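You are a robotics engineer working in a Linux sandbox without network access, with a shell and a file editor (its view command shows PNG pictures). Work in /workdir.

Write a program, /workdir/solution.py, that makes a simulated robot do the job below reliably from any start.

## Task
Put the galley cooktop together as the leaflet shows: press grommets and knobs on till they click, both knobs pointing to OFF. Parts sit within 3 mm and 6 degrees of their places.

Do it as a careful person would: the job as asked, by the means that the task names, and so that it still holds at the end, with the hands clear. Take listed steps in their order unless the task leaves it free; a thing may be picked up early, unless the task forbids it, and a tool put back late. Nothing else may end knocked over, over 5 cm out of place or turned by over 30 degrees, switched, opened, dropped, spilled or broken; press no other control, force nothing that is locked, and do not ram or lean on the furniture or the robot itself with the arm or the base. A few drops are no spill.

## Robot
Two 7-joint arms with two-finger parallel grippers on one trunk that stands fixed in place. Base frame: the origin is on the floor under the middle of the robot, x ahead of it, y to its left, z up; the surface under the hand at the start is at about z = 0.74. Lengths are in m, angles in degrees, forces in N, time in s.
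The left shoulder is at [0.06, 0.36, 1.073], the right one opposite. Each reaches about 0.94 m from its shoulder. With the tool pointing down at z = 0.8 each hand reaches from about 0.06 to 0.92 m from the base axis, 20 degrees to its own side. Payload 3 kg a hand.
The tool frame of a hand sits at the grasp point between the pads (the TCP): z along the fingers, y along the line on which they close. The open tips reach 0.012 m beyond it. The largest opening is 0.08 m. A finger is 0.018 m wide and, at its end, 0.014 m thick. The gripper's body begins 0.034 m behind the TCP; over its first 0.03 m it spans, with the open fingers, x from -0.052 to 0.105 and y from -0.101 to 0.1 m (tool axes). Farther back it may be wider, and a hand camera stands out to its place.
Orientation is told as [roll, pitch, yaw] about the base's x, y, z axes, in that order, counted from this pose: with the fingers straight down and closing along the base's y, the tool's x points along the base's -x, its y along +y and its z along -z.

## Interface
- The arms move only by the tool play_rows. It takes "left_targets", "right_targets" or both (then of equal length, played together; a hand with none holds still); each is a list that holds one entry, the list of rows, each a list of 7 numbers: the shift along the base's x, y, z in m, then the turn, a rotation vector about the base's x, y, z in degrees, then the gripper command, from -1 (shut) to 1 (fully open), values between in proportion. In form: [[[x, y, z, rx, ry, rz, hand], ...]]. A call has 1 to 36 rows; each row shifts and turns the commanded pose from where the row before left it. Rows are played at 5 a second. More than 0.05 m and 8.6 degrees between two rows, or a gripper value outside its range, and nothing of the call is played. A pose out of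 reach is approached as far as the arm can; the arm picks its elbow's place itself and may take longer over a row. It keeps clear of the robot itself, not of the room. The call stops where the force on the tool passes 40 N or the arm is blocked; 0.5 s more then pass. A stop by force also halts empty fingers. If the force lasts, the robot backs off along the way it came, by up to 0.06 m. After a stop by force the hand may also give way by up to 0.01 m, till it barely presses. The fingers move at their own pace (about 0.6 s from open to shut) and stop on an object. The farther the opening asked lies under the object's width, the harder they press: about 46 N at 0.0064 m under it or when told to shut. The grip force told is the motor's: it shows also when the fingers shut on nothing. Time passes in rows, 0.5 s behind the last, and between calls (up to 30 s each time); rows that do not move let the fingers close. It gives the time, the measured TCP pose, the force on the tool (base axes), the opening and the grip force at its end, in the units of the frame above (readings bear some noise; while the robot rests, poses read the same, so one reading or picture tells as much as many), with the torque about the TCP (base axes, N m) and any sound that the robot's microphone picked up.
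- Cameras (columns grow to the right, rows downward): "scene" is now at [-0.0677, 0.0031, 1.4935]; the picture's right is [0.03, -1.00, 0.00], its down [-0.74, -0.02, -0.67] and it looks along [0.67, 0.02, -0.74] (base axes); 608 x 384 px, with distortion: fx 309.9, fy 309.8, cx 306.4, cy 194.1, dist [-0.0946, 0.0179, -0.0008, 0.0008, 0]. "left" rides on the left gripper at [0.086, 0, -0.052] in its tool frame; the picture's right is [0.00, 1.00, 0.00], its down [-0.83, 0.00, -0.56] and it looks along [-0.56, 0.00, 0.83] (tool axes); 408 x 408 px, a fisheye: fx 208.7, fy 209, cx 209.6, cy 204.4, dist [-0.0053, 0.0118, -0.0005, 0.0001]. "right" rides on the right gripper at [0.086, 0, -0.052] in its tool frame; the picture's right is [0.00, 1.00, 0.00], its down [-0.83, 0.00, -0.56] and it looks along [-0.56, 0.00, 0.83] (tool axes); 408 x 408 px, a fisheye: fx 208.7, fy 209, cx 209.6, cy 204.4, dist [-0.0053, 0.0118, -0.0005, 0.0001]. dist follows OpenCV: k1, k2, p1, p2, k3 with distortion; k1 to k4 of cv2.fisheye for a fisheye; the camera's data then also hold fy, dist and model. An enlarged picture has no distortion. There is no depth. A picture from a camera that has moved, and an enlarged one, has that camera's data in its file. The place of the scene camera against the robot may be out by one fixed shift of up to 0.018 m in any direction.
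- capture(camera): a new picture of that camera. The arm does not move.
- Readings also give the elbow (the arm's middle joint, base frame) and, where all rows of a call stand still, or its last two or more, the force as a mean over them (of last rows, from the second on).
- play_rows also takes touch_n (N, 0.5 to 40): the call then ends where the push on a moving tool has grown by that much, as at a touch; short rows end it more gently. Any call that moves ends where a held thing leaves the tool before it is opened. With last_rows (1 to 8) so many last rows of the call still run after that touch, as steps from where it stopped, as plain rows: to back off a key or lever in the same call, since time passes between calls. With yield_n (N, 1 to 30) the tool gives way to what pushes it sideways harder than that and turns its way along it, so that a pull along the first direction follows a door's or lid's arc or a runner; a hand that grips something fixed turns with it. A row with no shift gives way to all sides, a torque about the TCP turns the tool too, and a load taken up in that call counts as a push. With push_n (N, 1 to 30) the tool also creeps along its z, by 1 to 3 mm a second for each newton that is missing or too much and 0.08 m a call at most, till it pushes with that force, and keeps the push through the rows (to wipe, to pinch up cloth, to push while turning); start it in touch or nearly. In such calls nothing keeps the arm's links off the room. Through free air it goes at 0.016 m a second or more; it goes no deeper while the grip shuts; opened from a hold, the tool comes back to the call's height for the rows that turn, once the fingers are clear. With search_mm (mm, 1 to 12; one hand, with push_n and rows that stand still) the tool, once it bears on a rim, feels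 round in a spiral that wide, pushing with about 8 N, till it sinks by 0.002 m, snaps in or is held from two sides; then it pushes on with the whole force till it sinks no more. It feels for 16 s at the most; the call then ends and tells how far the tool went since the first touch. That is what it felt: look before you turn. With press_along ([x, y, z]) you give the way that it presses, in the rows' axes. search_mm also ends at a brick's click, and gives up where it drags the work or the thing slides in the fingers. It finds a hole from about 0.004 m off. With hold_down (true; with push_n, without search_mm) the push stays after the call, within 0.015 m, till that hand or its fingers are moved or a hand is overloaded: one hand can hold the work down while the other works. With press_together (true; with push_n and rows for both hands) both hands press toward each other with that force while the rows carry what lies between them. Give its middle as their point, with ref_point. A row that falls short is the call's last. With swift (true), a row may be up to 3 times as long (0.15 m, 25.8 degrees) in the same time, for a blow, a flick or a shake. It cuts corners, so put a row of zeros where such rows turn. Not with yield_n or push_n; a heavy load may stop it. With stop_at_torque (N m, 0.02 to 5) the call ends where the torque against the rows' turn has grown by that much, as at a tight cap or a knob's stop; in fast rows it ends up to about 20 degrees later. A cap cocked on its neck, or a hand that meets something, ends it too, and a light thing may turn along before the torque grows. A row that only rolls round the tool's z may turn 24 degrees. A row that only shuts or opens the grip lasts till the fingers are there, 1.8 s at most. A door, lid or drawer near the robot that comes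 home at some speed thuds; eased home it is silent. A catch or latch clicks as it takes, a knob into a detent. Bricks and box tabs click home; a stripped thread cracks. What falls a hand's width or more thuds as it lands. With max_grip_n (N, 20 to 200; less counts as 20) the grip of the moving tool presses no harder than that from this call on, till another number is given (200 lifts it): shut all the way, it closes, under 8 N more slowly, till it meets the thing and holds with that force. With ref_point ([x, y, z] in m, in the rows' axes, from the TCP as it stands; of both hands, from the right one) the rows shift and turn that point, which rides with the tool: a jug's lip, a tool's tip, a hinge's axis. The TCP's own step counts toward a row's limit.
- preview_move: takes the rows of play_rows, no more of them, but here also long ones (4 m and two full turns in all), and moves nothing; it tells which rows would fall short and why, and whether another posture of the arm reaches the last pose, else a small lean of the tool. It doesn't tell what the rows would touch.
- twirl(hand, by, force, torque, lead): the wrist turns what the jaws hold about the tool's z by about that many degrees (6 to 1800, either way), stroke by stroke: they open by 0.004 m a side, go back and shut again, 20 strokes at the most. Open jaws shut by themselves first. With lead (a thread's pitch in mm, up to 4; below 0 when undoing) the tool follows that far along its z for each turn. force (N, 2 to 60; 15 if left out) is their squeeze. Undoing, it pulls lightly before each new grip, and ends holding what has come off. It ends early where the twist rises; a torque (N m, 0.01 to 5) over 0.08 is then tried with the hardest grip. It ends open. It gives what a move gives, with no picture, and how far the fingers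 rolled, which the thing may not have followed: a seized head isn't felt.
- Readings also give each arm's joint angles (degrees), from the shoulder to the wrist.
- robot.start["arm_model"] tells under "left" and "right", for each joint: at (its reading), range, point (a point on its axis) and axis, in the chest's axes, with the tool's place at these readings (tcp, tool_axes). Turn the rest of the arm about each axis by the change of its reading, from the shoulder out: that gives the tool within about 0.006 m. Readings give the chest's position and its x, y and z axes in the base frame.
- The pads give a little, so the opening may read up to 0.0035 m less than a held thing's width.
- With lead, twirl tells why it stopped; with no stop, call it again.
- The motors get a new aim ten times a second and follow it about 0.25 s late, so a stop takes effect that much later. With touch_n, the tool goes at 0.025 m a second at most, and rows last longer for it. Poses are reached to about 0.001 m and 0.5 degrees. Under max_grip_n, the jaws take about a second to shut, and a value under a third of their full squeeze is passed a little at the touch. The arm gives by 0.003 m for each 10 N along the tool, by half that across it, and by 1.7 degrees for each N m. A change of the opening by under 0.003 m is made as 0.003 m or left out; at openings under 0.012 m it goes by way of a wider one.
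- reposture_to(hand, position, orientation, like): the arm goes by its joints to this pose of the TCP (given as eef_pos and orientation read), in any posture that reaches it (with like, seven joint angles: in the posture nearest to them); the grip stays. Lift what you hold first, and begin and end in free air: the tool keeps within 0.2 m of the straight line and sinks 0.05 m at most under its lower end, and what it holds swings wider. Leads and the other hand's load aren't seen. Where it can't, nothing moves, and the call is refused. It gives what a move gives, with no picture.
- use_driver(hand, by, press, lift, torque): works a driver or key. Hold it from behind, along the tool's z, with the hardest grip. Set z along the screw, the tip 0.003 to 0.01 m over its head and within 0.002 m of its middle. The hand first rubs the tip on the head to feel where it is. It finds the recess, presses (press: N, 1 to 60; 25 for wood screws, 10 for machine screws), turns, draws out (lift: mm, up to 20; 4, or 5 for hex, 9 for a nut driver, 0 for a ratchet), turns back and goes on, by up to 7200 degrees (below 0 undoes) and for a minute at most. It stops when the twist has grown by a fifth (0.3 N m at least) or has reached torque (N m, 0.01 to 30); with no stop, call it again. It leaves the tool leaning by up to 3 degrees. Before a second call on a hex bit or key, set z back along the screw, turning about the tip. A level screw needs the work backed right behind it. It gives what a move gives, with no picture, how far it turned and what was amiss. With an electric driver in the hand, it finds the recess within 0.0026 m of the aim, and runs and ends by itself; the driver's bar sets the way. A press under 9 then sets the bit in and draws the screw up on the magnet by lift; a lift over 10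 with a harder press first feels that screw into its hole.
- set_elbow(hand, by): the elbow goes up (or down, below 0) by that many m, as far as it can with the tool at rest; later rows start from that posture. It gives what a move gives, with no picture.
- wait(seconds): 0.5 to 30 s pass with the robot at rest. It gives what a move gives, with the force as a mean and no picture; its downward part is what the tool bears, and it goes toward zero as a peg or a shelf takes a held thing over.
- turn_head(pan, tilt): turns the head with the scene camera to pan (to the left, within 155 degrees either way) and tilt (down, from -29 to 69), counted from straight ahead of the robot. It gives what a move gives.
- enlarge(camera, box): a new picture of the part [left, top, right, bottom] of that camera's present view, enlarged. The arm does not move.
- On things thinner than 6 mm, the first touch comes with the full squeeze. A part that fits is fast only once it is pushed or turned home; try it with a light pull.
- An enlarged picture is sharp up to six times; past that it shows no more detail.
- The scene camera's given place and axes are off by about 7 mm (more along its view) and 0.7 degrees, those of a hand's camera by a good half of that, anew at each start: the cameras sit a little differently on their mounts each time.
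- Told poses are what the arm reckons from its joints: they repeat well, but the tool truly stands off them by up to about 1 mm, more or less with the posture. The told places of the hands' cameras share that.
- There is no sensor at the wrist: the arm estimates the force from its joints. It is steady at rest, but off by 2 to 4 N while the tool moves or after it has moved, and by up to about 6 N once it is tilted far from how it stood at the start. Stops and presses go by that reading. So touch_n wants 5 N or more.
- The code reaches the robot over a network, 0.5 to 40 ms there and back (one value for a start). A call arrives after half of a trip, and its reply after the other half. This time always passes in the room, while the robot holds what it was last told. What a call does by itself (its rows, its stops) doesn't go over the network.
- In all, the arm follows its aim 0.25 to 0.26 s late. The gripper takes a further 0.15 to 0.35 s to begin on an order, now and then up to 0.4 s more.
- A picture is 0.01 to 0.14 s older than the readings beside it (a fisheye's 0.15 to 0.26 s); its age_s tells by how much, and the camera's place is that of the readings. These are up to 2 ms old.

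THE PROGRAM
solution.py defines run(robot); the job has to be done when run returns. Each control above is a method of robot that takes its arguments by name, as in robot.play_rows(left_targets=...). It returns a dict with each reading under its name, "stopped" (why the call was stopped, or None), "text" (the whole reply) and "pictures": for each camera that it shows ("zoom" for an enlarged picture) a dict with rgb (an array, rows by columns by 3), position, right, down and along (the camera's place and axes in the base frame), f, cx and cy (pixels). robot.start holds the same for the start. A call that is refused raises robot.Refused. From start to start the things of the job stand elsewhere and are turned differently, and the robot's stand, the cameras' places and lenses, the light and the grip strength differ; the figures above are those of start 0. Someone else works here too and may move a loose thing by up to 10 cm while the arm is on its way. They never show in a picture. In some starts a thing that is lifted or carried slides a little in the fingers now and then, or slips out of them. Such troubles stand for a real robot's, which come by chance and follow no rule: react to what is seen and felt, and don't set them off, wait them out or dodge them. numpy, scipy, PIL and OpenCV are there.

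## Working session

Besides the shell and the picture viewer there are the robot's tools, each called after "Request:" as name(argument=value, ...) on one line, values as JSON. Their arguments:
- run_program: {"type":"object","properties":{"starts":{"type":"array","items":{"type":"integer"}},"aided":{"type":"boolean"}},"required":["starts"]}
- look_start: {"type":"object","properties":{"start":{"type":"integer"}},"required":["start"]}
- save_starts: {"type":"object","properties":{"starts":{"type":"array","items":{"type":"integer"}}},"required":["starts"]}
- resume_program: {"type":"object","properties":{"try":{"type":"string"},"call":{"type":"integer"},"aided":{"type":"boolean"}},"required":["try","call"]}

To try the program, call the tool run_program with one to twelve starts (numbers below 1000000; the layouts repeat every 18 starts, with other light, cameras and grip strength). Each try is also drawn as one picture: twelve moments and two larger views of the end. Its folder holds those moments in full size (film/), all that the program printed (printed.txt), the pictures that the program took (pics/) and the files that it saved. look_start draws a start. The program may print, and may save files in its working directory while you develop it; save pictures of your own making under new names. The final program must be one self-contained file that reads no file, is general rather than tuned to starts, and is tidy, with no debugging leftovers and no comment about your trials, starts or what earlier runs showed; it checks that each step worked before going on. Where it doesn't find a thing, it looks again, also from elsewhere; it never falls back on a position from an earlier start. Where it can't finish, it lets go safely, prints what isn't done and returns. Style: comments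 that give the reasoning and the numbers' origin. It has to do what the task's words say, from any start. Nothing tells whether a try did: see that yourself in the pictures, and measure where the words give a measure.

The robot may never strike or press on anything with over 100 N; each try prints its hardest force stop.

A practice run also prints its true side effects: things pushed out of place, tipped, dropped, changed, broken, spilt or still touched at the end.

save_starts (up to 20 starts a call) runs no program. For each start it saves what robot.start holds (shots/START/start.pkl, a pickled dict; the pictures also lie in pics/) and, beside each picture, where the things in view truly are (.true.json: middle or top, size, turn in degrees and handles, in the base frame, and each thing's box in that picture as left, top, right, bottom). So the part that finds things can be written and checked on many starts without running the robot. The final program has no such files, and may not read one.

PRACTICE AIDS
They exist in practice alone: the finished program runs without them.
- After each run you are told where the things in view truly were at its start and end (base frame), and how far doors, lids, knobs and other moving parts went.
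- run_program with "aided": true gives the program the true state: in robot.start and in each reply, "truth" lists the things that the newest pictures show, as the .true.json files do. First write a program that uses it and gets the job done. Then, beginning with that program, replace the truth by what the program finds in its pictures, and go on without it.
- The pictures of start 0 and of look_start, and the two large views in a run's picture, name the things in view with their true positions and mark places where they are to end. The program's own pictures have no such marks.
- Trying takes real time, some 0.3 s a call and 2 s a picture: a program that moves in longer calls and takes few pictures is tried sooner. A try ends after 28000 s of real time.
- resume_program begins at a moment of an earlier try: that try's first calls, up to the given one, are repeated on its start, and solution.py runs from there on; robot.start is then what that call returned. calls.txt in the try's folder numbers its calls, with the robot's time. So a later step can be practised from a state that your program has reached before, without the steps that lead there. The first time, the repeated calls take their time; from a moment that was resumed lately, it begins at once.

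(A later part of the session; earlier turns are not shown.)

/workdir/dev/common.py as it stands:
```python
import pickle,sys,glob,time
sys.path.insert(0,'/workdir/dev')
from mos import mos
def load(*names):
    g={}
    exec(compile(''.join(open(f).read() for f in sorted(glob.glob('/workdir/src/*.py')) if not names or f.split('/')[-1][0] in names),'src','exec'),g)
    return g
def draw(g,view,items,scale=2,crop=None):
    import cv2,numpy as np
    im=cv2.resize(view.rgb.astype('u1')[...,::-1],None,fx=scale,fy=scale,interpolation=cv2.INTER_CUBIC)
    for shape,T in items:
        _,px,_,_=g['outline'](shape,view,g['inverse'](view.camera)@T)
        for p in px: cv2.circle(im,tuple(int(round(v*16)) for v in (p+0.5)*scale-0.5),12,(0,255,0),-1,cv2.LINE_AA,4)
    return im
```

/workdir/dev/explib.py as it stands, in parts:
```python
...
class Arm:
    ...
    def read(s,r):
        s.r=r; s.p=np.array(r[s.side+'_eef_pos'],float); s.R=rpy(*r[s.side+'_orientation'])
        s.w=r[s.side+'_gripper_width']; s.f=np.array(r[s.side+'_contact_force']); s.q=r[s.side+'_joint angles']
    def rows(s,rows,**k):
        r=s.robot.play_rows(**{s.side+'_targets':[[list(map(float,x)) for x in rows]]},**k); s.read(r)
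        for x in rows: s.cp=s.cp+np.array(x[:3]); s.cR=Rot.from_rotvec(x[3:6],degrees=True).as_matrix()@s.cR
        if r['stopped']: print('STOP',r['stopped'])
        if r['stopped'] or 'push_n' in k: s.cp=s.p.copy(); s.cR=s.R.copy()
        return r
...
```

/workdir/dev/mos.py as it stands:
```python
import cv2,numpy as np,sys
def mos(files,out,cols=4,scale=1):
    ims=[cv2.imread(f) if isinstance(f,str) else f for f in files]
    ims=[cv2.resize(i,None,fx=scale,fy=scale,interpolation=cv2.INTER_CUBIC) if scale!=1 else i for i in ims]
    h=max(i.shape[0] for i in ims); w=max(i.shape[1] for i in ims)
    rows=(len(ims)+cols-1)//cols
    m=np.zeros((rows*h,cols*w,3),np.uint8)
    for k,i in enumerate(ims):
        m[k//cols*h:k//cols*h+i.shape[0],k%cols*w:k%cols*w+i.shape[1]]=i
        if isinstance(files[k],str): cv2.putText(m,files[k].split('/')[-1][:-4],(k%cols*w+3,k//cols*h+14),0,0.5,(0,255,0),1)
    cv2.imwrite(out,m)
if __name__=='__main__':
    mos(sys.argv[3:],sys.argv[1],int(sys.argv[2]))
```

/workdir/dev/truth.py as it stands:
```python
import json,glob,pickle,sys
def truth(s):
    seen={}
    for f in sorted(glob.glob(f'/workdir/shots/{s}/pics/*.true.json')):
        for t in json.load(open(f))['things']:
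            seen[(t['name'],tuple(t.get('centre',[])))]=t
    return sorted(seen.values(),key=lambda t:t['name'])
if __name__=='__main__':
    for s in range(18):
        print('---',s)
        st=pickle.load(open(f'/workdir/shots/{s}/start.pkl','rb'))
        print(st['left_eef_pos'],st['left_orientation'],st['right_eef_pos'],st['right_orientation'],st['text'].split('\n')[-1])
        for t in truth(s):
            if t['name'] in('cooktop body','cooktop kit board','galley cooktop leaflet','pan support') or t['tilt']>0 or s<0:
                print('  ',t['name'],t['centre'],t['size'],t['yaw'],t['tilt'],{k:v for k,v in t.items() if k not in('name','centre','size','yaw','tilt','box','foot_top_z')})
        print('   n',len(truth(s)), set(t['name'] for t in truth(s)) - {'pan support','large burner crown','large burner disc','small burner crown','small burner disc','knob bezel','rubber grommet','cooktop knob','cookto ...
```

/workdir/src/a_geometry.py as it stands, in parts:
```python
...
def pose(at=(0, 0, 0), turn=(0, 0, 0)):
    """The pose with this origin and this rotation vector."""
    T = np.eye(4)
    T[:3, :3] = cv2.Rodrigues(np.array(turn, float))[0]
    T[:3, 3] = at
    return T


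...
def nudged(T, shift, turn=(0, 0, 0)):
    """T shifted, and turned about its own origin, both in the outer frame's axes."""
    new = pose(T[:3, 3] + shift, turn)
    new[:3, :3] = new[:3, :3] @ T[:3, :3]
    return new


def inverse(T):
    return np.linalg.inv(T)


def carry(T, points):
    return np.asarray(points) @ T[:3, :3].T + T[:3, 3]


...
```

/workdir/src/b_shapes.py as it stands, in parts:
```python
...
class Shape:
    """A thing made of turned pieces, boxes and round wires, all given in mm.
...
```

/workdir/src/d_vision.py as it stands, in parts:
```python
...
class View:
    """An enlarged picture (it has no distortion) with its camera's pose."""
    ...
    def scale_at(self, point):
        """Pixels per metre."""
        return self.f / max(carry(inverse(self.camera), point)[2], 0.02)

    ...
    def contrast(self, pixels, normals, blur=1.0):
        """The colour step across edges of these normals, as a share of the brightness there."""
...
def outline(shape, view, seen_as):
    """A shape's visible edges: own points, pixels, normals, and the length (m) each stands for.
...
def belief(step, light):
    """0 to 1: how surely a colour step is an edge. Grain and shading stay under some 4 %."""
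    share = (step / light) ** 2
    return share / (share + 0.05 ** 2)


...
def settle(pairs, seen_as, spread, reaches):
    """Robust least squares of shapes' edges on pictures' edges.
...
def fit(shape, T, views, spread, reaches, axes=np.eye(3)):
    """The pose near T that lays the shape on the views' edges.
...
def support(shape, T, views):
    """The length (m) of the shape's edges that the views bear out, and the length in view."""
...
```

Request:
run_program(starts=[21,22,24], aided=true)

```text
start 21: the program ran to its end; ended at 34 s after 32 calls; force stops 0; side effects: none; picture: runs/009_start21/film.png
truly, at the start (base frame, m): pan support middle [0.376, 0.409, 0.768], turned 30.0 degrees; pan support middle [0.554, 0.402, 0.772], turned 88.0 degrees; large burner crown middle [0.593, -0.284, 0.759], turned 135.0 degrees; large burner disc middle [0.644, -0.379, 0.753], turned -120.0 degrees; small burner crown middle [0.512, -0.2, 0.759], turned -124.0 degrees; small burner disc middle [0.475, -0.295, 0.756], turned -90.0 degrees; knob bezel middle [0.405, -0.205, 0.753], turned -90.0 degrees; knob bezel middle [0.405, -0.29, 0.753], turned -90.0 degrees; rubber grommet middle [0.333, -0.389, 0.758], turned -91.0 degrees; rubber grommet middle [0.409, -0.419, 0.748], turned -28.0 degrees; rubber grommet middle [0.422, -0.334, 0.757], turned 170.0 degrees; rubber grommet middle [0.657, -0.283, 0.749], turned -168.0 degrees; cooktop knob middle [0.296, 0.102, 0.759], turned 111.0 degrees; cooktop knob middle [0.335, -0.29, 0.762], turned -125.0 degrees; cooktop body middle [0.46, 0.03, 0.783], turned -90.0 degrees; cooktop kit board middle [0.47, 0.03, 0.75], turned -90.0 degrees
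truly, at the end (base frame, m): pan support middle [0.376, 0.409, 0.768], turned 30.0 degrees; pan support middle [0.554, 0.402, 0.772], turned 88.0 degrees; large burner crown middle [0.593, -0.284, 0.759], turned 135.0 degrees; large burner disc middle [0.644, -0.379, 0.753], turned -120.0 degrees; small burner crown middle [0.512, -0.2, 0.759], turned -124.0 degrees; small burner disc middle [0.475, -0.295, 0.756], turned -90.0 degrees; knob bezel middle [0.405, -0.205, 0.753], turned -90.0 degrees; knob bezel middle [0.405, -0.29, 0.753], turned -90.0 degrees; rubber grommet middle [0.333, -0.389, 0.758], turned -91.0 degrees; rubber grommet middle [0.409, -0.419, 0.748], turned -28.0 degrees; rubber grommet middle [0.422, -0.334, 0.757], turned 170.0 degrees; rubber grommet middle [0.657, -0.283, 0.749], turned -168.0 degrees; cooktop knob middle [0.296, 0.102, 0.759], turned 111.0 degrees; cooktop knob middle [0.335, -0.29, 0.762], turned -125.0 degrees; cooktop body middle [0.46, 0.03, 0.783], turned -90.0 degrees; cooktop kit board middle [0.47, 0.03, 0.75], turned -90.0 degrees

start 22: the program ran to its end; ended at 35 s after 32 calls; force stops 0; side effects: none; picture: runs/009_start22/film.png
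truly, at the start (base frame, m): pan support middle [0.419, 0.394, 0.772], turned -59.0 degrees; pan support middle [0.622, 0.369, 0.768], turned 80.0 degrees; large burner crown middle [0.625, -0.216, 0.759], turned 92.0 degrees; large burner disc middle [0.634, -0.303, 0.756], turned -102.0 degrees; small burner crown middle [0.506, -0.209, 0.759], turned -2.0 degrees; small burner disc middle [0.475, -0.295, 0.756], turned -90.0 degrees; knob bezel middle [0.405, -0.205, 0.753], turned -90.0 degrees; knob bezel middle [0.405, -0.29, 0.753], turned -90.0 degrees; rubber grommet middle [0.311, -0.108, 0.758], turned 96.0 degrees; rubber grommet middle [0.335, -0.306, 0.758], turned 91.0 degrees; rubber grommet middle [0.306, -0.416, 0.748], turned 177.0 degrees; rubber grommet middle [0.6, -0.373, 0.758], turned 28.0 degrees; cooktop knob middle [0.335, -0.205, 0.762], turned -40.0 degrees; cooktop knob middle [0.405, -0.411, 0.758], turned -93.0 degrees; galley cooktop leaflet middle [0.796, -0.005, 0.873], turned -85.0 degrees; cooktop body middle [0.46, 0.03, 0.783], turned -90.0 degrees
truly, at the end (base frame, m): pan support middle [0.419, 0.394, 0.772], turned -59.0 degrees; pan support middle [0.622, 0.369, 0.768], turned 80.0 degrees; large burner crown middle [0.625, -0.216, 0.759], turned 92.0 degrees; large burner disc middle [0.634, -0.303, 0.756], turned -102.0 degrees; small burner crown middle [0.506, -0.209, 0.759], turned -2.0 degrees; small burner disc middle [0.475, -0.295, 0.756], turned -90.0 degrees; knob bezel middle [0.405, -0.205, 0.753], turned -90.0 degrees; knob bezel middle [0.405, -0.29, 0.753], turned -90.0 degrees; rubber grommet middle [0.311, -0.108, 0.758], turned 96.0 degrees; rubber grommet middle [0.335, -0.306, 0.758], turned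 91.0 degrees; rubber grommet middle [0.306, -0.416, 0.748], turned 177.0 degrees; rubber grommet middle [0.6, -0.373, 0.758], turned 28.0 degrees; cooktop knob middle [0.335, -0.205, 0.762], turned -40.0 degrees; cooktop knob middle [0.405, -0.411, 0.758], turned -93.0 degrees; cooktop body middle [0.46, 0.03, 0.783], turned -90.0 degrees; cooktop kit board middle [0.47, 0.03, 0.75], turned -90.0 degrees

start 24: the program ran to its end; ended at 34 s after 32 calls; force stops 0; side effects: none; picture: runs/009_start24/film.png
truly, at the start (base frame, m): pan support middle [0.33, 0.389, 0.768], turned -56.0 degrees; pan support middle [0.509, 0.368, 0.772], turned 24.0 degrees; large burner crown middle [0.538, -0.389, 0.759], turned -9.0 degrees; large burner disc middle [0.504, -0.199, 0.756], turned -24.0 degrees; small burner crown middle [0.425, -0.205, 0.759], turned -90.0 degrees; small burner disc middle [0.425, -0.295, 0.756], turned -90.0 degrees; knob bezel middle [0.248, -0.035, 0.751], turned -84.0 degrees; knob bezel middle [0.434, -0.405, 0.751], turned -127.0 degrees; rubber grommet middle [0.339, -0.348, 0.758], turned -45.0 degrees; rubber grommet middle [0.376, -0.399, 0.758], turned 95.0 degrees; rubber grommet middle [0.258, -0.214, 0.758], turned 80.0 degrees; rubber grommet middle [0.566, -0.283, 0.758], turned 122.0 degrees; cooktop knob middle [0.339, -0.197, 0.762], turned 96.0 degrees; cooktop knob middle [0.28, -0.328, 0.762], turned -45.0 degrees; cooktop body middle [0.41, 0.03, 0.783], turned -90.0 degrees; cooktop kit board middle [0.42, 0.03, 0.75], turned -90.0 degrees
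truly, at the end (base frame, m): pan support middle [0.33, 0.389, 0.768], turned -56.0 degrees; pan support middle [0.509, 0.368, 0.772], turned 24.0 degrees; large burner crown middle [0.538, -0.389, 0.759], turned -9.0 degrees; large burner disc middle [0.504, -0.199, 0.756], turned -24.0 degrees; small burner crown middle [0.425, -0.205, 0.759], turned -90.0 degrees; small burner disc middle [0.425, -0.295, 0.756], turned -90.0 degrees; knob bezel middle [0.248, -0.035, 0.751], turned -84.0 degrees; knob bezel middle [0.434, -0.405, 0.751], turned -127.0 degrees; rubber grommet middle [0.339, -0.348, 0.758], turned -45.0 degrees; rubber grommet middle [0.376, -0.399, 0.758], turned 95.0 degrees; rubber grommet middle [0.258, -0.214, 0.758], turned 80.0 degrees; rubber grommet middle [0.566, -0.283, 0.758], turned 122.0 degrees; cooktop knob middle [0.339, -0.197, 0.762], turned 96.0 degrees; cooktop knob middle [0.28, -0.328, 0.762], turned -45.0 degrees; cooktop body middle [0.41, 0.03, 0.783], turned -90.0 degrees; cooktop kit board middle [0.42, 0.03, 0.75], turned -90.0 degrees
```

```bash
cd /workdir; python - <<'EOF'
import sys,pickle,cv2
sys.path.insert(0,'dev')
from mos import mos
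d=pickle.load(open('runs/009_start21/data.pkl','rb')); v=d['right']
e=pickle.load(open('runs/009_start24/data.pkl','rb'))['left']
a=[x['rgb'][...,::-1] for x in (v[0],v[1],v[3],e[0],e[5],e[6])]
import numpy as np
big=cv2.resize(((v[2]['rgb'][...,::-1]/255.)**0.6*255).astype('u1'),None,fx=2,fy=2,interpolation=cv2.INTER_CUBIC)
mos(a,'dev/m.png',3); m=cv2.imread('dev/m.png'); cv2.imwrite('dev/m.png',np.hstack([m,big[:m.shape[0]]]))
print([ (x['rgb'].shape,round(x['f']),round(x['cx']),round(x['cy']),x['w']) for x in v])
EOF
```

```text
[((408, 408, 3), 292, 203, 56, 0.08), ((408, 408, 3), 310, 203, 214, 0.08), ((408, 408, 3), 468, 202, -24, 0.04), ((408, 408, 3), 310, 203, 214, 0.08), ((408, 408, 3), 292, 203, 56, 0.08), ((408, 408, 3), 310, 203, 214, 0.08), ((408, 408, 3), 292, 203, 56, 0.08)]
```

View /workdir/dev/m.png

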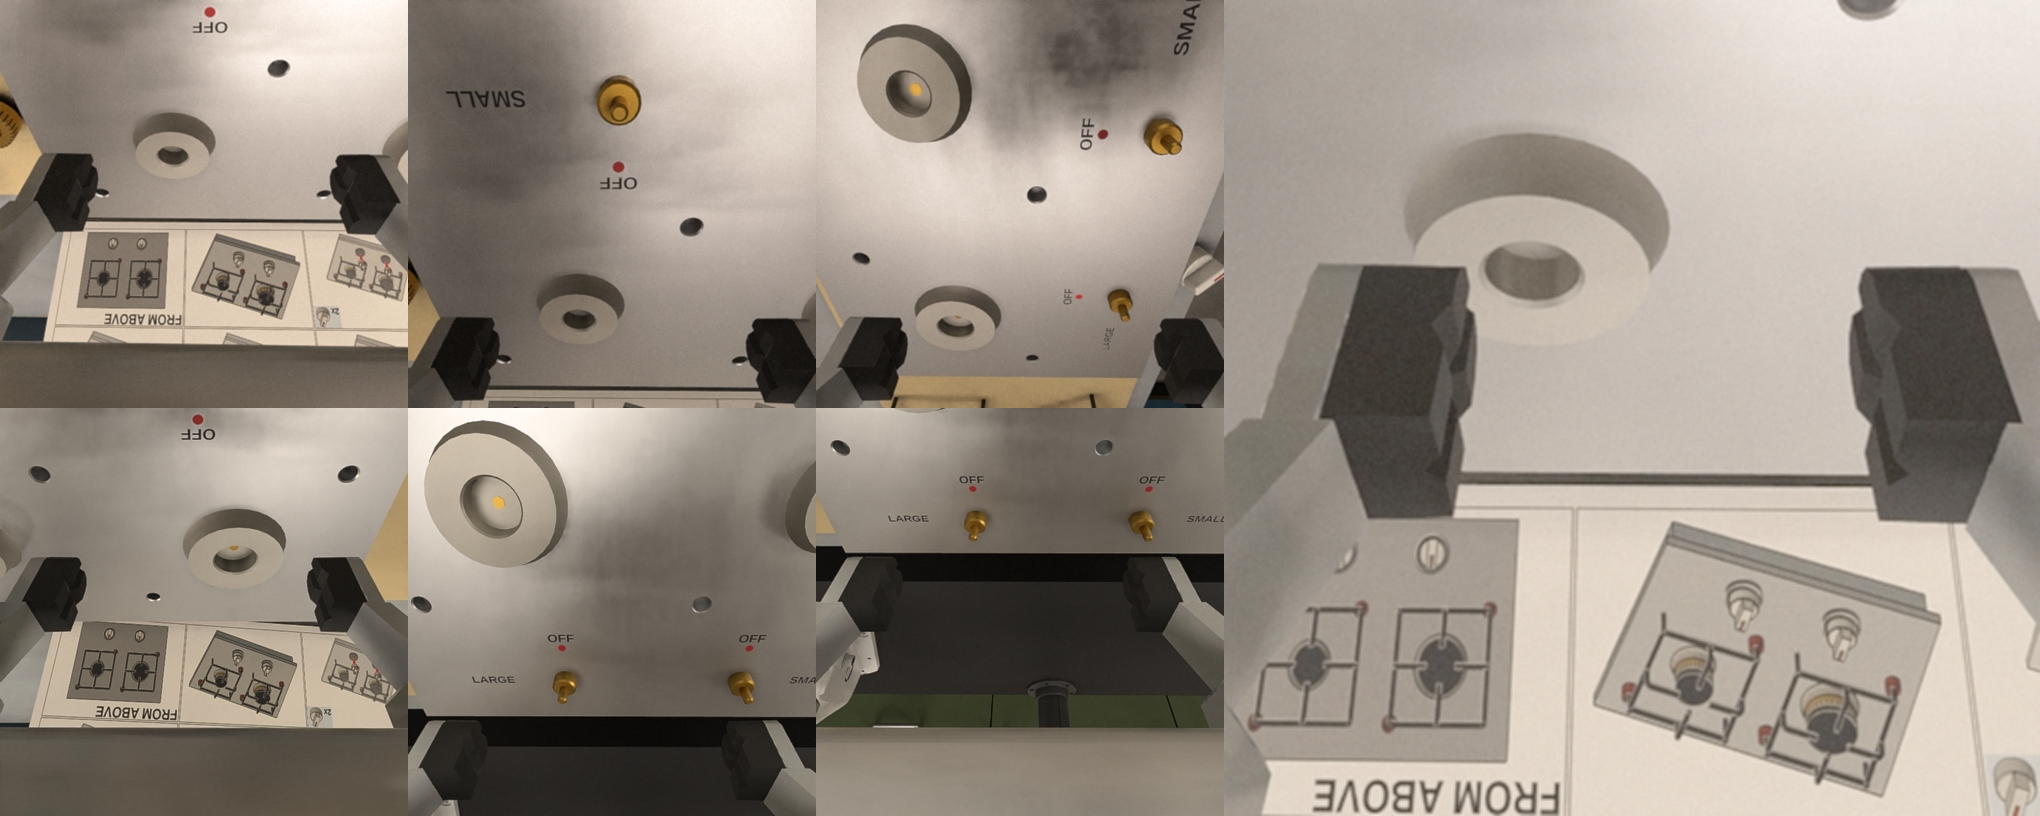

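```bash
cd /workdir; cat >> src/d_vision.py <<'EOF'
def sweep(shape, T, view, shifts, blur):
    """T moved by that one of the shifts which lays the most edges on the view's, within blur (m)."""
    to_camera = inverse(view.camera)
    points, _, normals, lengths = outline(shape, view, to_camera @ T)
    if len(points) < 3:
        return T
    pixels = view.pixels(carry(to_camera @ T, points)[:, None] + shifts @ to_camera[:3, :3].T)
    step, light = view.contrast(pixels, normals, blur * view.scale_at(carry(T, shape.middle)))
    return nudged(T, shifts[np.argmax(lengths @ belief(step, light))])


def grid(*axes):
    """All combinations of the values on each axis, as rows."""
    return np.stack(np.meshgrid(*axes, indexing="ij"), -1).reshape(-1, len(axes))


EOF
cat > dev/pads.py <<'EOF'
from common import *
g=load('a','b','c','d'); globals().update(g)
from truth import truth
np.set_printoptions(suppress=True,precision=2,linewidth=200)
def vec(T): return np.r_[T[:3,3]*1000,Rotation.from_matrix(T[:3,:3]).as_rotvec()*1000]
def screen(w):
    h=w*500; b=[((-21,-100,-100),(22,100,-33))]
    for s in(1,-1):
        for x,y0,y1,z0,z1 in((10,-.5,16,-6.5,13),(11.5,7,27,-34,-5)): b.append(((-x,min(s*(h+y0),s*(h+y1)),z0),(x,max(s*(h+y0),s*(h+y1)),z1)))
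    return Shape(2,boxes=b,lines=[[(0,0,0),(1,0,0)]])
def toolT(p): T=pose(p['tool'][0]); T[:3,:3]=p['tool'][1]; return T
hands=[]
rng=np.random.default_rng(0)
for s in(21,22,24):
    d=pickle.load(open(f'/workdir/runs/009_start{s}/data.pkl','rb'))
    B=[t for t in truth(s%18) if t['name']=='cooktop body'][0]['centre']; T0=pose((B[0],B[1],0.797))
    for side in('right','left'):
        vs=[View(p,screens=[(screen(p['w']),toolT(p))]) for p in d[side]]
        use=[vs[i] for i in(0,1,3,4,5,6)]; t=time.time()
        T=sweep(COOKTOP,nudged(T0,rng.uniform(-.02,.02,3)*[1,1,0]),vs[3],grid(*[np.arange(-.03,.031,.003)]*2,np.arange(-.008,.009,.004)),.002)
        def seen(x): return [inverse(v.told@pose(x[4:7],x[7:]))@nudged(T,x[:3],(0,0,x[3])) for v in use]
        x=settle([(COOKTOP,v) for v in use],seen,[.01,.01,.01,.03,.004,.004,.004,.008,.008,.008],np.array([8,8,6,5,4,3,2,1.5,1,1])*MM)
        m=pose(x[4:7],x[7:]); Tb=nudged(T,x[:3],(0,0,x[3]))
        for v in vs: v.camera=v.told@m
        print(s,side,'sweep',vec(inverse(T0)@T)[:3],'body',vec(inverse(T0)@Tb),'mount',vec(m),[round(a/b,2) for a,b in(support(COOKTOP,Tb,[v]) for v in use)],round(time.time()-t,1))
        print('    per view',[vec(inverse(T0)@fit(COOKTOP,Tb,[v],[2,2,2,.5,.5,.5],[1.5,1,1,.7])).round(1).tolist() for v in use[1::2]])
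        hands.append((d[side],m,T0,Tb))
pickle.dump(hands,open('/workdir/dev/hands.pkl','wb'))
EOF
cd dev; python pads.py
```

```text
21 right sweep [-3.52 -3.21  4.  ] body [ 0.37  0.57  3.37  0.    0.   12.87] mount [ -3.22   1.4    0.49  -1.39  -6.82 -11.21] [np.float64(0.73), np.float64(0.72), np.float64(0.74), np.float64(0.71), np.float64(0.78), np.float64(0.73)] 0.8
    per view [[0.3, 0.6, 3.5, 0.2, -0.7, 13.1], [0.5, 0.5, 3.4, -1.2, 1.2, 14.1], [0.3, 0.6, 2.7, 0.1, 6.1, 13.3]]
21 left sweep [-1.34  0.53  0.  ] body [ 0.51 -1.07  1.48  0.    0.   -8.14] mount [  3.06   4.78  -2.73  14.07 -14.38   1.5 ] [np.float64(0.46), np.float64(0.48), np.float64(0.71), np.float64(0.71), np.float64(0.73), np.float64(0.69)] 0.6
    per view [[0.6, -1.1, 1.5, -0.6, -2.9, -7.9], [0.5, -0.9, 1.7, 0.4, -0.0, -9.6], [0.6, -0.9, 1.3, -0.1, -0.0, -6.1]]
22 right sweep [ 4.27 -8.82  4.  ] body [ 6.14 -7.99  2.66  0.    0.    1.09] mount [-3.81 -0.83 -0.38 -0.18  3.02 -4.99] [np.float64(0.21), np.float64(0.16), np.float64(0.75), np.float64(0.7), np.float64(0.21), np.float64(0.34)] 0.7
    per view [[6.5, -8.4, 3.3, 6.9, 1.9, -4.2], [6.2, -8.1, 2.8, -0.2, -1.1, 1.4], [6.8, -8.2, 3.3, -1.9, -0.6, 2.0]]
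22 left sweep [-3.6   6.63  0.  ] body [ -1.16  -0.3    3.15   0.     0.   -10.02] mount [  5.07   4.68   1.41  -3.63 -10.35   9.36] [np.float64(0.61), np.float64(0.64), np.float64(0.71), np.float64(0.69), np.float64(0.81), np.float64(0.74)] 0.7
    per view [[-1.2, -0.3, 3.4, -1.9, -1.4, -10.1], [-1.2, -0.2, 3.5, 1.5, -0.4, -11.0], [-1.1, 0.1, 2.9, -2.3, 1.6, -6.7]]
24 right sweep [ 2.3   2.34 -4.  ] body [-0.95  0.52 -4.06  0.    0.    5.23] mount [ 2.82 -3.04  0.59 -2.82  7.72 -8.71] [np.float64(0.59), np.float64(0.58), np.float64(0.71), np.float64(0.67), np.float64(0.75), np.float64(0.75)] 0.5
    per view [[-1.2, 0.6, -3.8, 1.4, 2.2, 6.5], [-0.9, 0.4, -4.1, 0.7, 0.4, 5.7], [-1.0, 0.6, -4.5, 0.1, 5.0, 6.2]]
24 left sweep [-0.97 -0.47  0.  ] body [ 0.42  0.41  2.31  0.    0.   -7.97] mount [ 3.43 -0.38 -2.55 -5.15 -6.89  8.05] [np.float64(0.58), np.float64(0.6), np.float64(0.77), np.float64(0.75), np.float64(0.78), np.float64(0.68)] 0.5
    per view [[0.4, 0.5, 2.3, 1.9, -0.8, -6.7], [0.2, 0.3, 2.3, 0.7, -2.3, -7.6], [0.7, 0.7, 2.1, -0.9, 3.6, -5.4]]
```

```bash
cd /workdir/dev; cat > pads.py <<'EOF'
from common import *
g=load('a','b','c','d'); globals().update(g)
from truth import truth
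from scipy.spatial import cKDTree
np.set_printoptions(suppress=True,precision=2,linewidth=200)
def vec(T): return np.r_[T[:3,3]*1000,Rotation.from_matrix(T[:3,:3]).as_rotvec()*1000]
def screen(w):
    h=w*500; b=[((-21,-100,-100),(22,100,-33))]
    for s in(1,-1):
        for x,y0,y1,z0,z1 in((10,-.5,16,-6.5,13),(11.5,7,27,-34,-5)): b.append(((-x,min(s*(h+y0),s*(h+y1)),z0),(x,max(s*(h+y0),s*(h+y1)),z1)))
    return Shape(2,boxes=b,lines=[[(0,0,0),(1,0,0)]])
def toolT(p): T=pose(p['tool'][0]); T[:3,:3]=p['tool'][1]; return T
hands=[]
for s in(21,22,24):
    d=pickle.load(open(f'/workdir/runs/009_start{s}/data.pkl','rb'))
    B=[t for t in truth(s%18) if t['name']=='cooktop body'][0]['centre']; T0=pose((B[0],B[1],0.797))
    for side in('right','left'):
        vs=[View(p,screens=[(screen(p['w']),toolT(p))]) for p in d[side]]
        use=[vs[i] for i in(0,1,3,4,5,6)]
        T=sweep(COOKTOP,T0,vs[3],grid(*[np.arange(-.012,.0121,.0015)]*3),.001)
        m0=inverse(vs[3].told)@T0@inverse(T)@vs[3].told
        def seen(x): return [inverse(v.told@m0@pose(x[:3],x[3:]))@T0 for v in use]
        x=settle([(COOKTOP,v) for v in use],seen,[.004,.004,.004,.012,.012,.012],np.array([4,4,4,3,3,3,2,2,1.5,1,1,1,1])*MM)
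        m=m0@pose(x[:3],x[3:])
        for v in vs: v.camera=v.told@m
        print(s,side,'mount',vec(m),np.array([a/b for a,b in(support(COOKTOP,T0,[v]) for v in use)]))
        print('    per view',[vec(inverse(T0)@fit(COOKTOP,T0,[v],[2,2,2,.5,.5,.5],[1.5,1,1,.7])).round(1).tolist() for v in use[1::2]])
        hands.append((d[side],m,T0))
pickle.dump(hands,open('/workdir/dev/hands.pkl','wb'))
def pads(d,w):
    h=w*500; L=[]
    for s in(1,-1):
        L+=[[(d['tx'],s*(h+3),12),(d['tx'],s*(h+13),12)],[(9,s*(h+d['oy']),9),(9,s*(h+d['oy2']),-4)],[(-9,s*(h+2.5),d['bz']),(-9,s*(h+9),d['bz'])],[(-8,s*(h+d['iy']),-5.5),(-2,s*(h+d['iy']),-5.5)]]
    return Shape(1,lines=L)
d=dict(tx=8,oy=10,oy2=10,bz=-5.5,iy=1.5)
mos([draw(g,View(p[i],m),[(pads(d,p[i]['w']),toolT(p[i]))],1.5) for p,m,_ in hands[:3] for i in(2,0)],'m.png',3)
EOF
python pads.py
```

```text
21 right mount [ -1.27  -0.71   3.04  -1.59 -14.65  -1.01] [0.41 0.39 0.75 0.71 0.45 0.59]
    per view [[0.8, 1.0, 0.1, -0.6, -1.3, 0.4], [0.2, -0.0, 0.2, -1.0, 0.5, 1.4], [0.9, -0.4, -0.5, 0.7, 6.1, 0.7]]
21 left mount [  1.78   3.43  -1.9   14.61 -10.35  -7.1 ] [0.2  0.21 0.71 0.71 0.3  0.3 ]
    per view [[0.5, -1.5, -0.1, -1.3, -3.8, 1.5], [0.1, 0.0, 0.2, 1.3, 1.6, -0.6], [1.6, -0.0, -0.2, 1.4, -0.8, 3.2]]
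22 right mount [ 2.28  4.23  6.35 -0.45  3.31 -3.89] [0.24 0.18 0.77 0.73 0.19 0.22]
    per view [[1.3, -1.4, 0.5, -1.6, -2.1, -5.3], [0.1, -0.1, -0.0, -0.1, 0.5, 1.0], [-1.5, -1.4, -0.3, -1.6, 4.3, 0.4]]
22 left mount [ 4.63  3.2   2.91 -0.69 -5.69  2.89] [0.49 0.5  0.52 0.54 0.7  0.67]
    per view [[-1.4, 0.2, 0.8, -0.9, 1.1, -2.0], [-0.7, 0.8, 1.1, 4.5, -0.5, -3.1], [0.0, 0.1, 0.7, -2.6, -1.3, 1.3]]
24 right mount [ 2.96 -0.6  -3.19 -1.02  3.22 -4.85] [0.52 0.46 0.71 0.68 0.4  0.51]
    per view [[-1.2, -0.1, 0.4, -0.3, 4.1, 0.7], [-0.1, -0.1, 0.2, -1.0, -1.1, -0.0], [-0.4, 1.1, -0.1, 2.3, 3.3, 0.7]]
24 left mount [ 2.11 -1.44 -0.32 -5.81 -2.32  1.56] [0.38 0.35 0.76 0.74 0.42 0.52]
    per view [[1.4, 0.1, -0.1, 2.0, -1.6, 1.3], [-0.1, -0.0, -0.1, 0.1, -2.4, 0.3], [0.4, 1.5, -0.3, -1.2, 4.4, 2.8]]
```

View /workdir/dev/m.png

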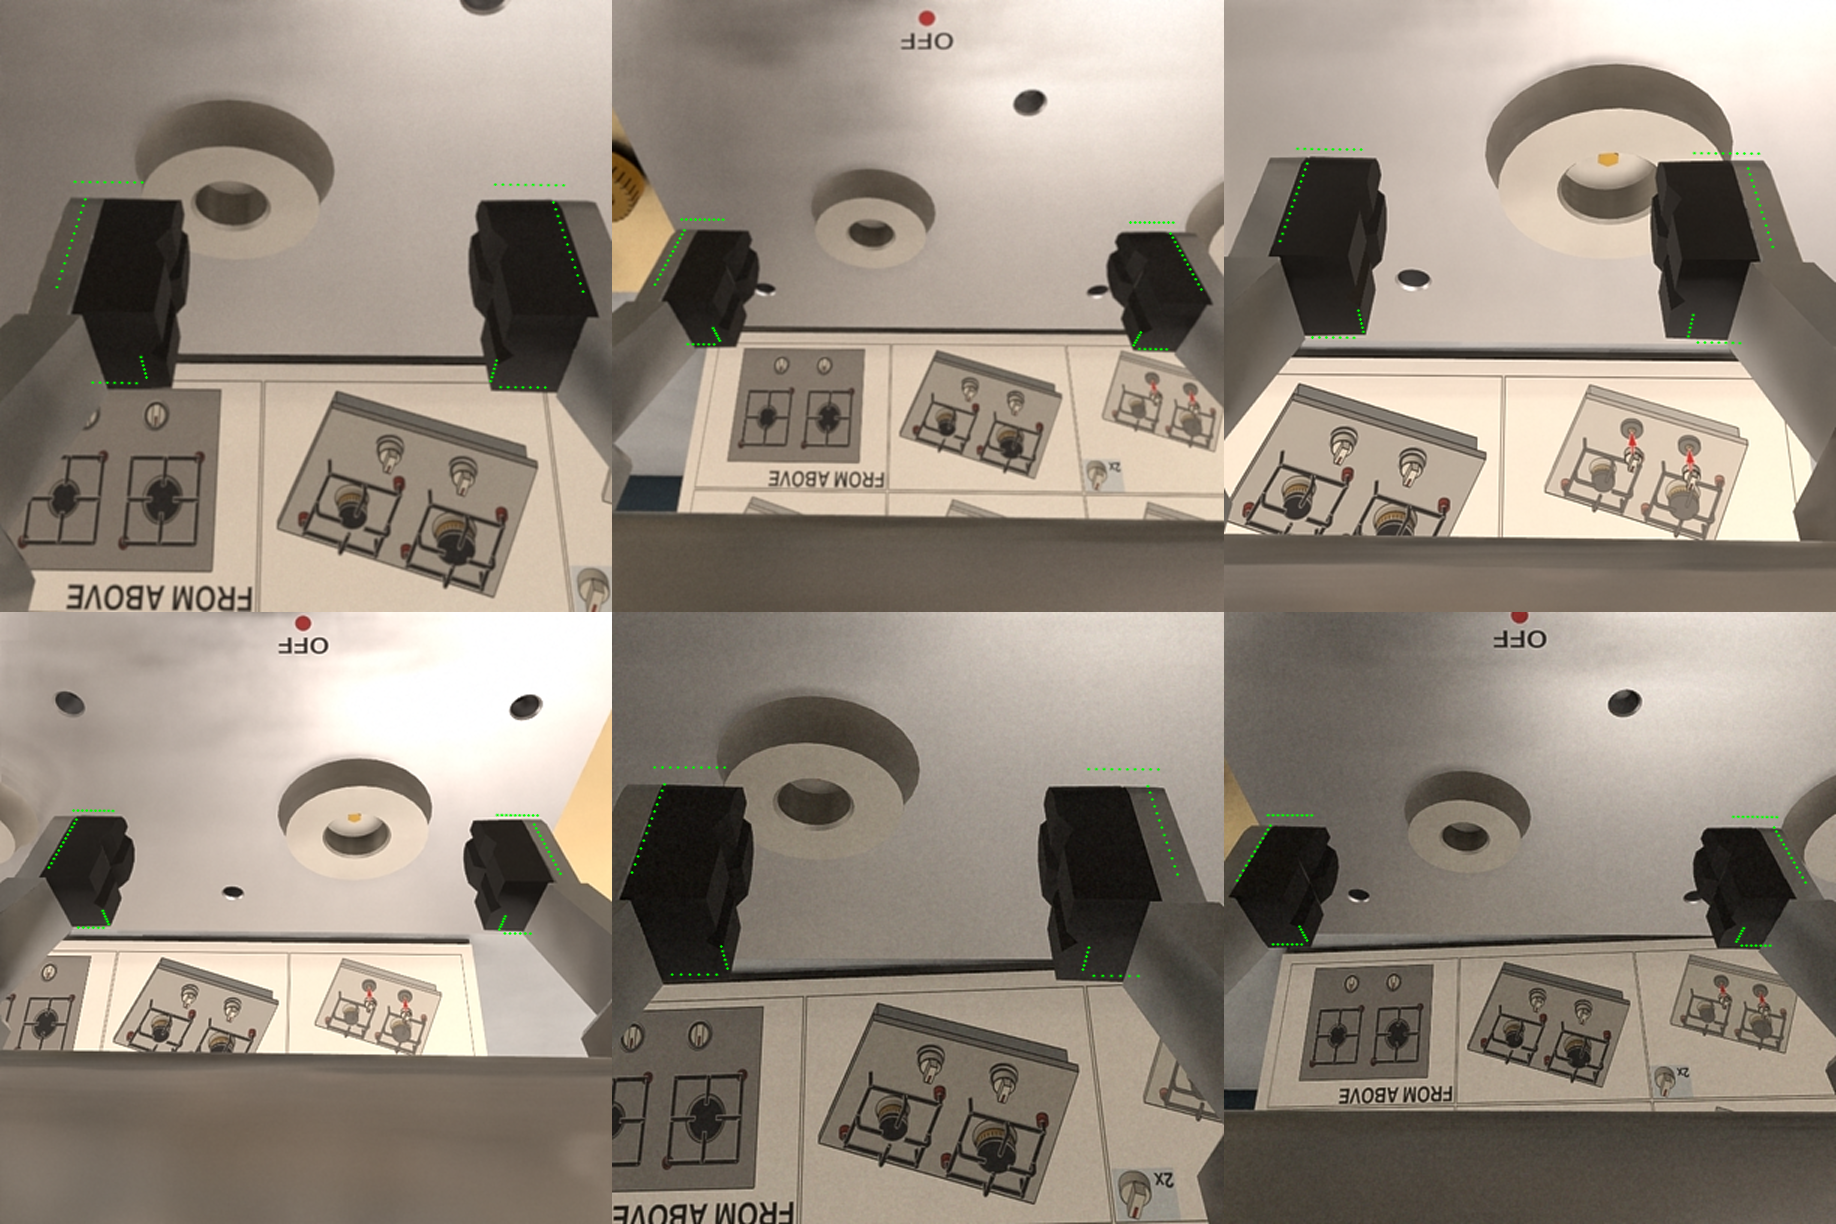

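```bash
cd /workdir/dev; cat > pads2.py <<'EOF'
from common import *
g=load('a','b','c','d'); globals().update(g)
np.set_printoptions(suppress=True,precision=2,linewidth=200)
exec(open('pads.py').read().split('hands=[]')[0].split('linewidth=200)')[1])
hands=pickle.load(open('hands.pkl','rb'))
# line, directions in which it may move
LINES=[([(8,3,10),(8,12,10)],[(.5,0,.86)]),([(9,9,8),(9,9,-4)],[(0,1,0),(.86,0,-.5)]),([(-9,2.5,-5.5),(-9,8,-5.5)],[(.5,0,.86)]),([(-8,.8,-5.5),(-3,.8,-5.5)],[(0,1,0)]),([(9,.8,8.5),(9,.8,6)],[(0,1,0)])]
NP=sum(len(d) for _,d in LINES)
pairs=[];spec=[];init=[]
for h,(ps,m,T0) in enumerate(hands):
    vs=[View(p,m,screens=[(screen(p['w']),toolT(p))]) for p in ps]; use=[vs[i] for i in(0,1,3,4,5,6)]
    def seen(x): return [inverse(v.told@m@pose(x[4:7],x[7:]))@nudged(T0,x[:3],(0,0,x[3])) for v in use]
    x=settle([(COOKTOP,v) for v in use],seen,[.003,.003,.0001,.0003,.004,.004,.004,.012,.012,.012],np.array([4,4,4,3,3,3,2,2,1.5,1,1,1,1])*MM)
    m=m@pose(x[4:7],x[7:]); T=nudged(T0,x[:3],(0,0,x[3])); init.append((m,T)); print(vec(m),vec(inverse(T0)@T))
    for v in use: v.camera=v.told@m; pairs.append((COOKTOP,v)); spec.append((h,None))
    for i in(0,2,4):
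        p=ps[i]; v=View(p,m)
        for s in(1,-1):
            k=0
            for line,dirs in LINES:
                L=(np.array(line,float)+[0,p['w']*500,0])*[1,s,1]
                pairs.append((Shape(.7,lines=[L]),v)); spec.append((h,(toolT(p),k,np.array(dirs)*[1,s,1]))); k+=len(dirs)
def seen(x):
    out=[]; ms=[init[h][0]@pose(y[4:7],y[7:]) for h,y in enumerate(x[NP:].reshape(-1,10))]; Ts=[nudged(init[h][1],y[:3],(0,0,y[3])) for h,y in enumerate(x[NP:].reshape(-1,10))]
    for (sh,v),(h,pad) in zip(pairs,spec):
        c=inverse(v.told@ms[h])
        out.append(c@Ts[h] if pad is None else c@pad[0]@pose(x[pad[1]:pad[1]+len(pad[2])]@pad[2]))
    return out
x=settle(pairs,seen,[.002]*NP+[.002,.002,.0007,.002,.003,.003,.003,.01,.01,.01]*6,np.array([2.5,2.5,2,2,1.5,1,1,.7,.7])*MM)
k=0; new=[]
for line,dirs in LINES:
    new.append(np.array(line)+1000*x[k:k+len(dirs)]@np.array(dirs)); k+=len(dirs); print(new[-1].round(2).tolist())
ims=[]; out=[]
for h,y in enumerate(x[NP:].reshape(-1,10)):
    m=init[h][0]@pose(y[4:7],y[7:]); T=nudged(init[h][1],y[:3],(0,0,y[3])); print(vec(m),vec(inverse(hands[h][2])@T)); out.append((hands[h][0],m,T))
    p=hands[h][0][2 if h%2 else 0]; ims.append(draw(g,View(p,m),[(Shape(1,lines=[(L+[0,p['w']*500,0])*[1,s,1] for L in new for s in(1,-1)]),toolT(p))],1.5)[150:450])
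pickle.dump(out,open('hands2.pkl','wb'))
mos(ims,'m.png',3)
EOF
time python pads2.py
```

```text
[ -2.08  -0.65   3.21  -1.39 -14.27  -0.97] [ 0.85  0.23 -0.    0.    0.    0.45]
[ 2.39  3.8  -1.55 13.76 -9.97 -4.98] [ 0.8  -0.87  0.    0.    0.   -0.29]
[ 2.51  3.02  5.57  0.09  2.54 -4.6 ] [-0.05 -1.53 -0.    0.    0.    0.25]
[ 4.25  2.8   3.94 -3.64 -4.75  1.31] [-0.79 -0.04  0.01  0.    0.   -0.41]
[ 3.29 -0.83 -2.74 -3.04  4.74 -4.43] [-0.78  0.4  -0.    0.    0.    0.12]
[ 2.74 -1.77 -0.7  -5.2  -2.41  1.77] [ 0.72  0.62  0.    0.    0.   -0.31]
[[8.06, 3.0, 10.11], [8.06, 12.0, 10.11]]
[[5.79, 11.29, 9.87], [5.79, 11.29, -2.13]]
[[-9.04, 2.5, -5.56], [-9.04, 8.0, -5.56]]
[[-8.0, -0.6, -5.5], [-3.0, -0.6, -5.5]]
[[9.0, -1.0, 8.5], [9.0, -1.0, 6.0]]
[ -2.59  -0.88   3.68  -1.32 -10.97  -5.21] [ 0.65  0.37 -0.55  0.    0.    5.78]
[  2.68   3.79  -1.44  13.86 -11.85  -2.54] [ 0.69 -0.94 -0.12  0.    0.   -3.37]
[ 2.33  3.2   5.34  0.13  3.8  -6.37] [-0.13 -1.47  0.28  0.    0.    2.46]
[ 4.66  3.06  3.71 -3.62 -7.59  5.45] [-0.99 -0.18  0.35  0.    0.   -5.45]
[ 3.12 -0.39 -3.35 -2.94  5.8  -5.84] [-0.85  0.44  0.73  0.    0.    1.9 ]
[ 3.21 -1.92 -0.36 -5.19 -5.47  6.1 ] [ 0.52  0.49 -0.37  0.    0.   -5.58]
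real	0m11.689s
user	0m12.422s
sys	0m0.588s
```

View /workdir/dev/m.png

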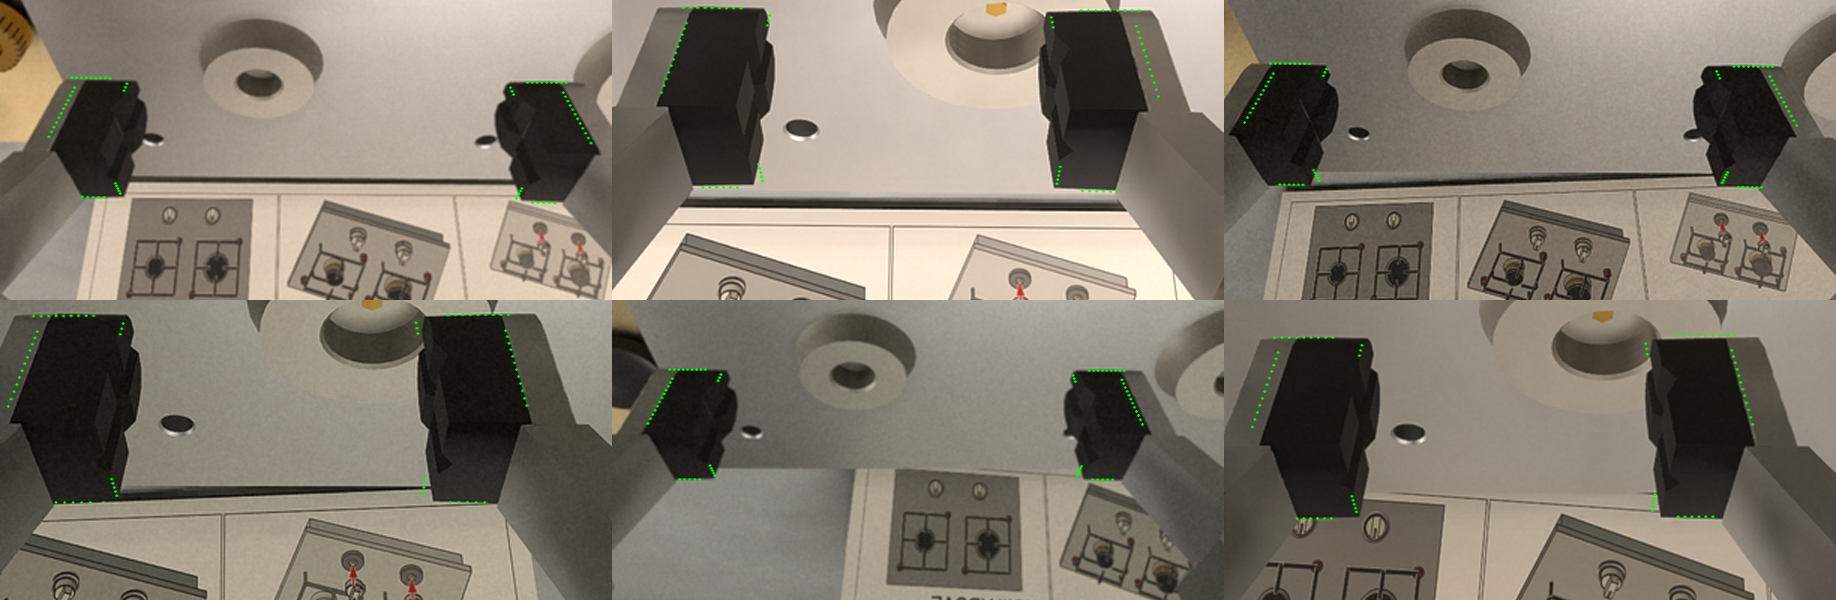

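```bash
cd /workdir/dev; python - <<'EOF'
s=open('pads2.py').read()
s=s.replace("reshape(-1,10)","reshape(-1,13)").replace("y[7:]","y[7:10]").replace("c@pad[0]@pose(x[pad[1]","c@pad[0]@pose(x[NP+13*h+10:NP+13*h+13])@pose(x[pad[1]")
s=s.replace("[.002,.002,.0007,.002,.003,.003,.003,.01,.01,.01]*6","[.002,.002,.0007,.002,.003,.003,.003,.01,.01,.01,.001,.001,.001]*6").replace("[2.5,2.5,2,2,1.5,1,1,.7,.7]","[3,3,3,2.5,2.5,2,2,1.5,1.5,1,1,1,.7,.7]")
s=s.replace("toolT(p))],1.5)","toolT(p)@pose(y[10:]))],1.5)").replace("print(vec(m),vec(inverse(hands[h][2])@T))","print(vec(m),vec(inverse(hands[h][2])@T),y[10:]*1000)")
s=s.replace("(9,9,8),(9,9,-4)","(9,8.5,8),(9,8.5,-4)").replace("(-8,.8,-5.5),(-3,.8,-5.5)","(-8,0,-5.5),(-3,0,-5.5)").replace("(9,.8,8.5),(9,.8,6)","(9,-1,8.5),(9,-1,6)")
open('pads2.py','w').write(s)
EOF
python pads2.py | tail -11
```

```text
[[8.15, 3.0, 10.27], [8.15, 12.0, 10.27]]
[[8.71, 9.54, 8.17], [8.71, 9.54, -3.83]]
[[-8.93, 2.5, -5.37], [-8.93, 8.0, -5.37]]
[[-8.0, -0.19, -5.5], [-3.0, -0.19, -5.5]]
[[9.0, -1.32, 8.5], [9.0, -1.32, 6.0]]
[ -2.48  -0.69   3.37  -1.32 -11.7   -4.13] [ 0.69  0.33 -0.18  0.    0.    4.5 ] [-0.83  0.92 -0.19]
[  2.65   3.9   -1.6   13.86 -11.69  -2.62] [ 0.69 -0.94  0.08  0.    0.   -3.22] [-0.58 -0.82  0.04]
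[ 2.35  3.01  5.61  0.14  3.62 -6.11] [-0.12 -1.48 -0.05  0.    0.    2.16] [-0.03 -1.28  0.12]
[ 4.55  2.9   3.88 -3.64 -6.81  4.1 ] [-0.93 -0.13  0.11  0.    0.   -3.93] [ 0.32  0.68 -0.15]
[ 3.1  -0.79 -2.76 -2.97  5.95 -6.01] [-0.85  0.45  0.03  0.    0.    2.09] [0.51 0.56 0.16]
[ 2.99 -1.71 -0.72 -5.18 -4.01  3.81] [ 0.62  0.55  0.05  0.    0.   -2.92] [-0.83  0.69 -0.22]
```

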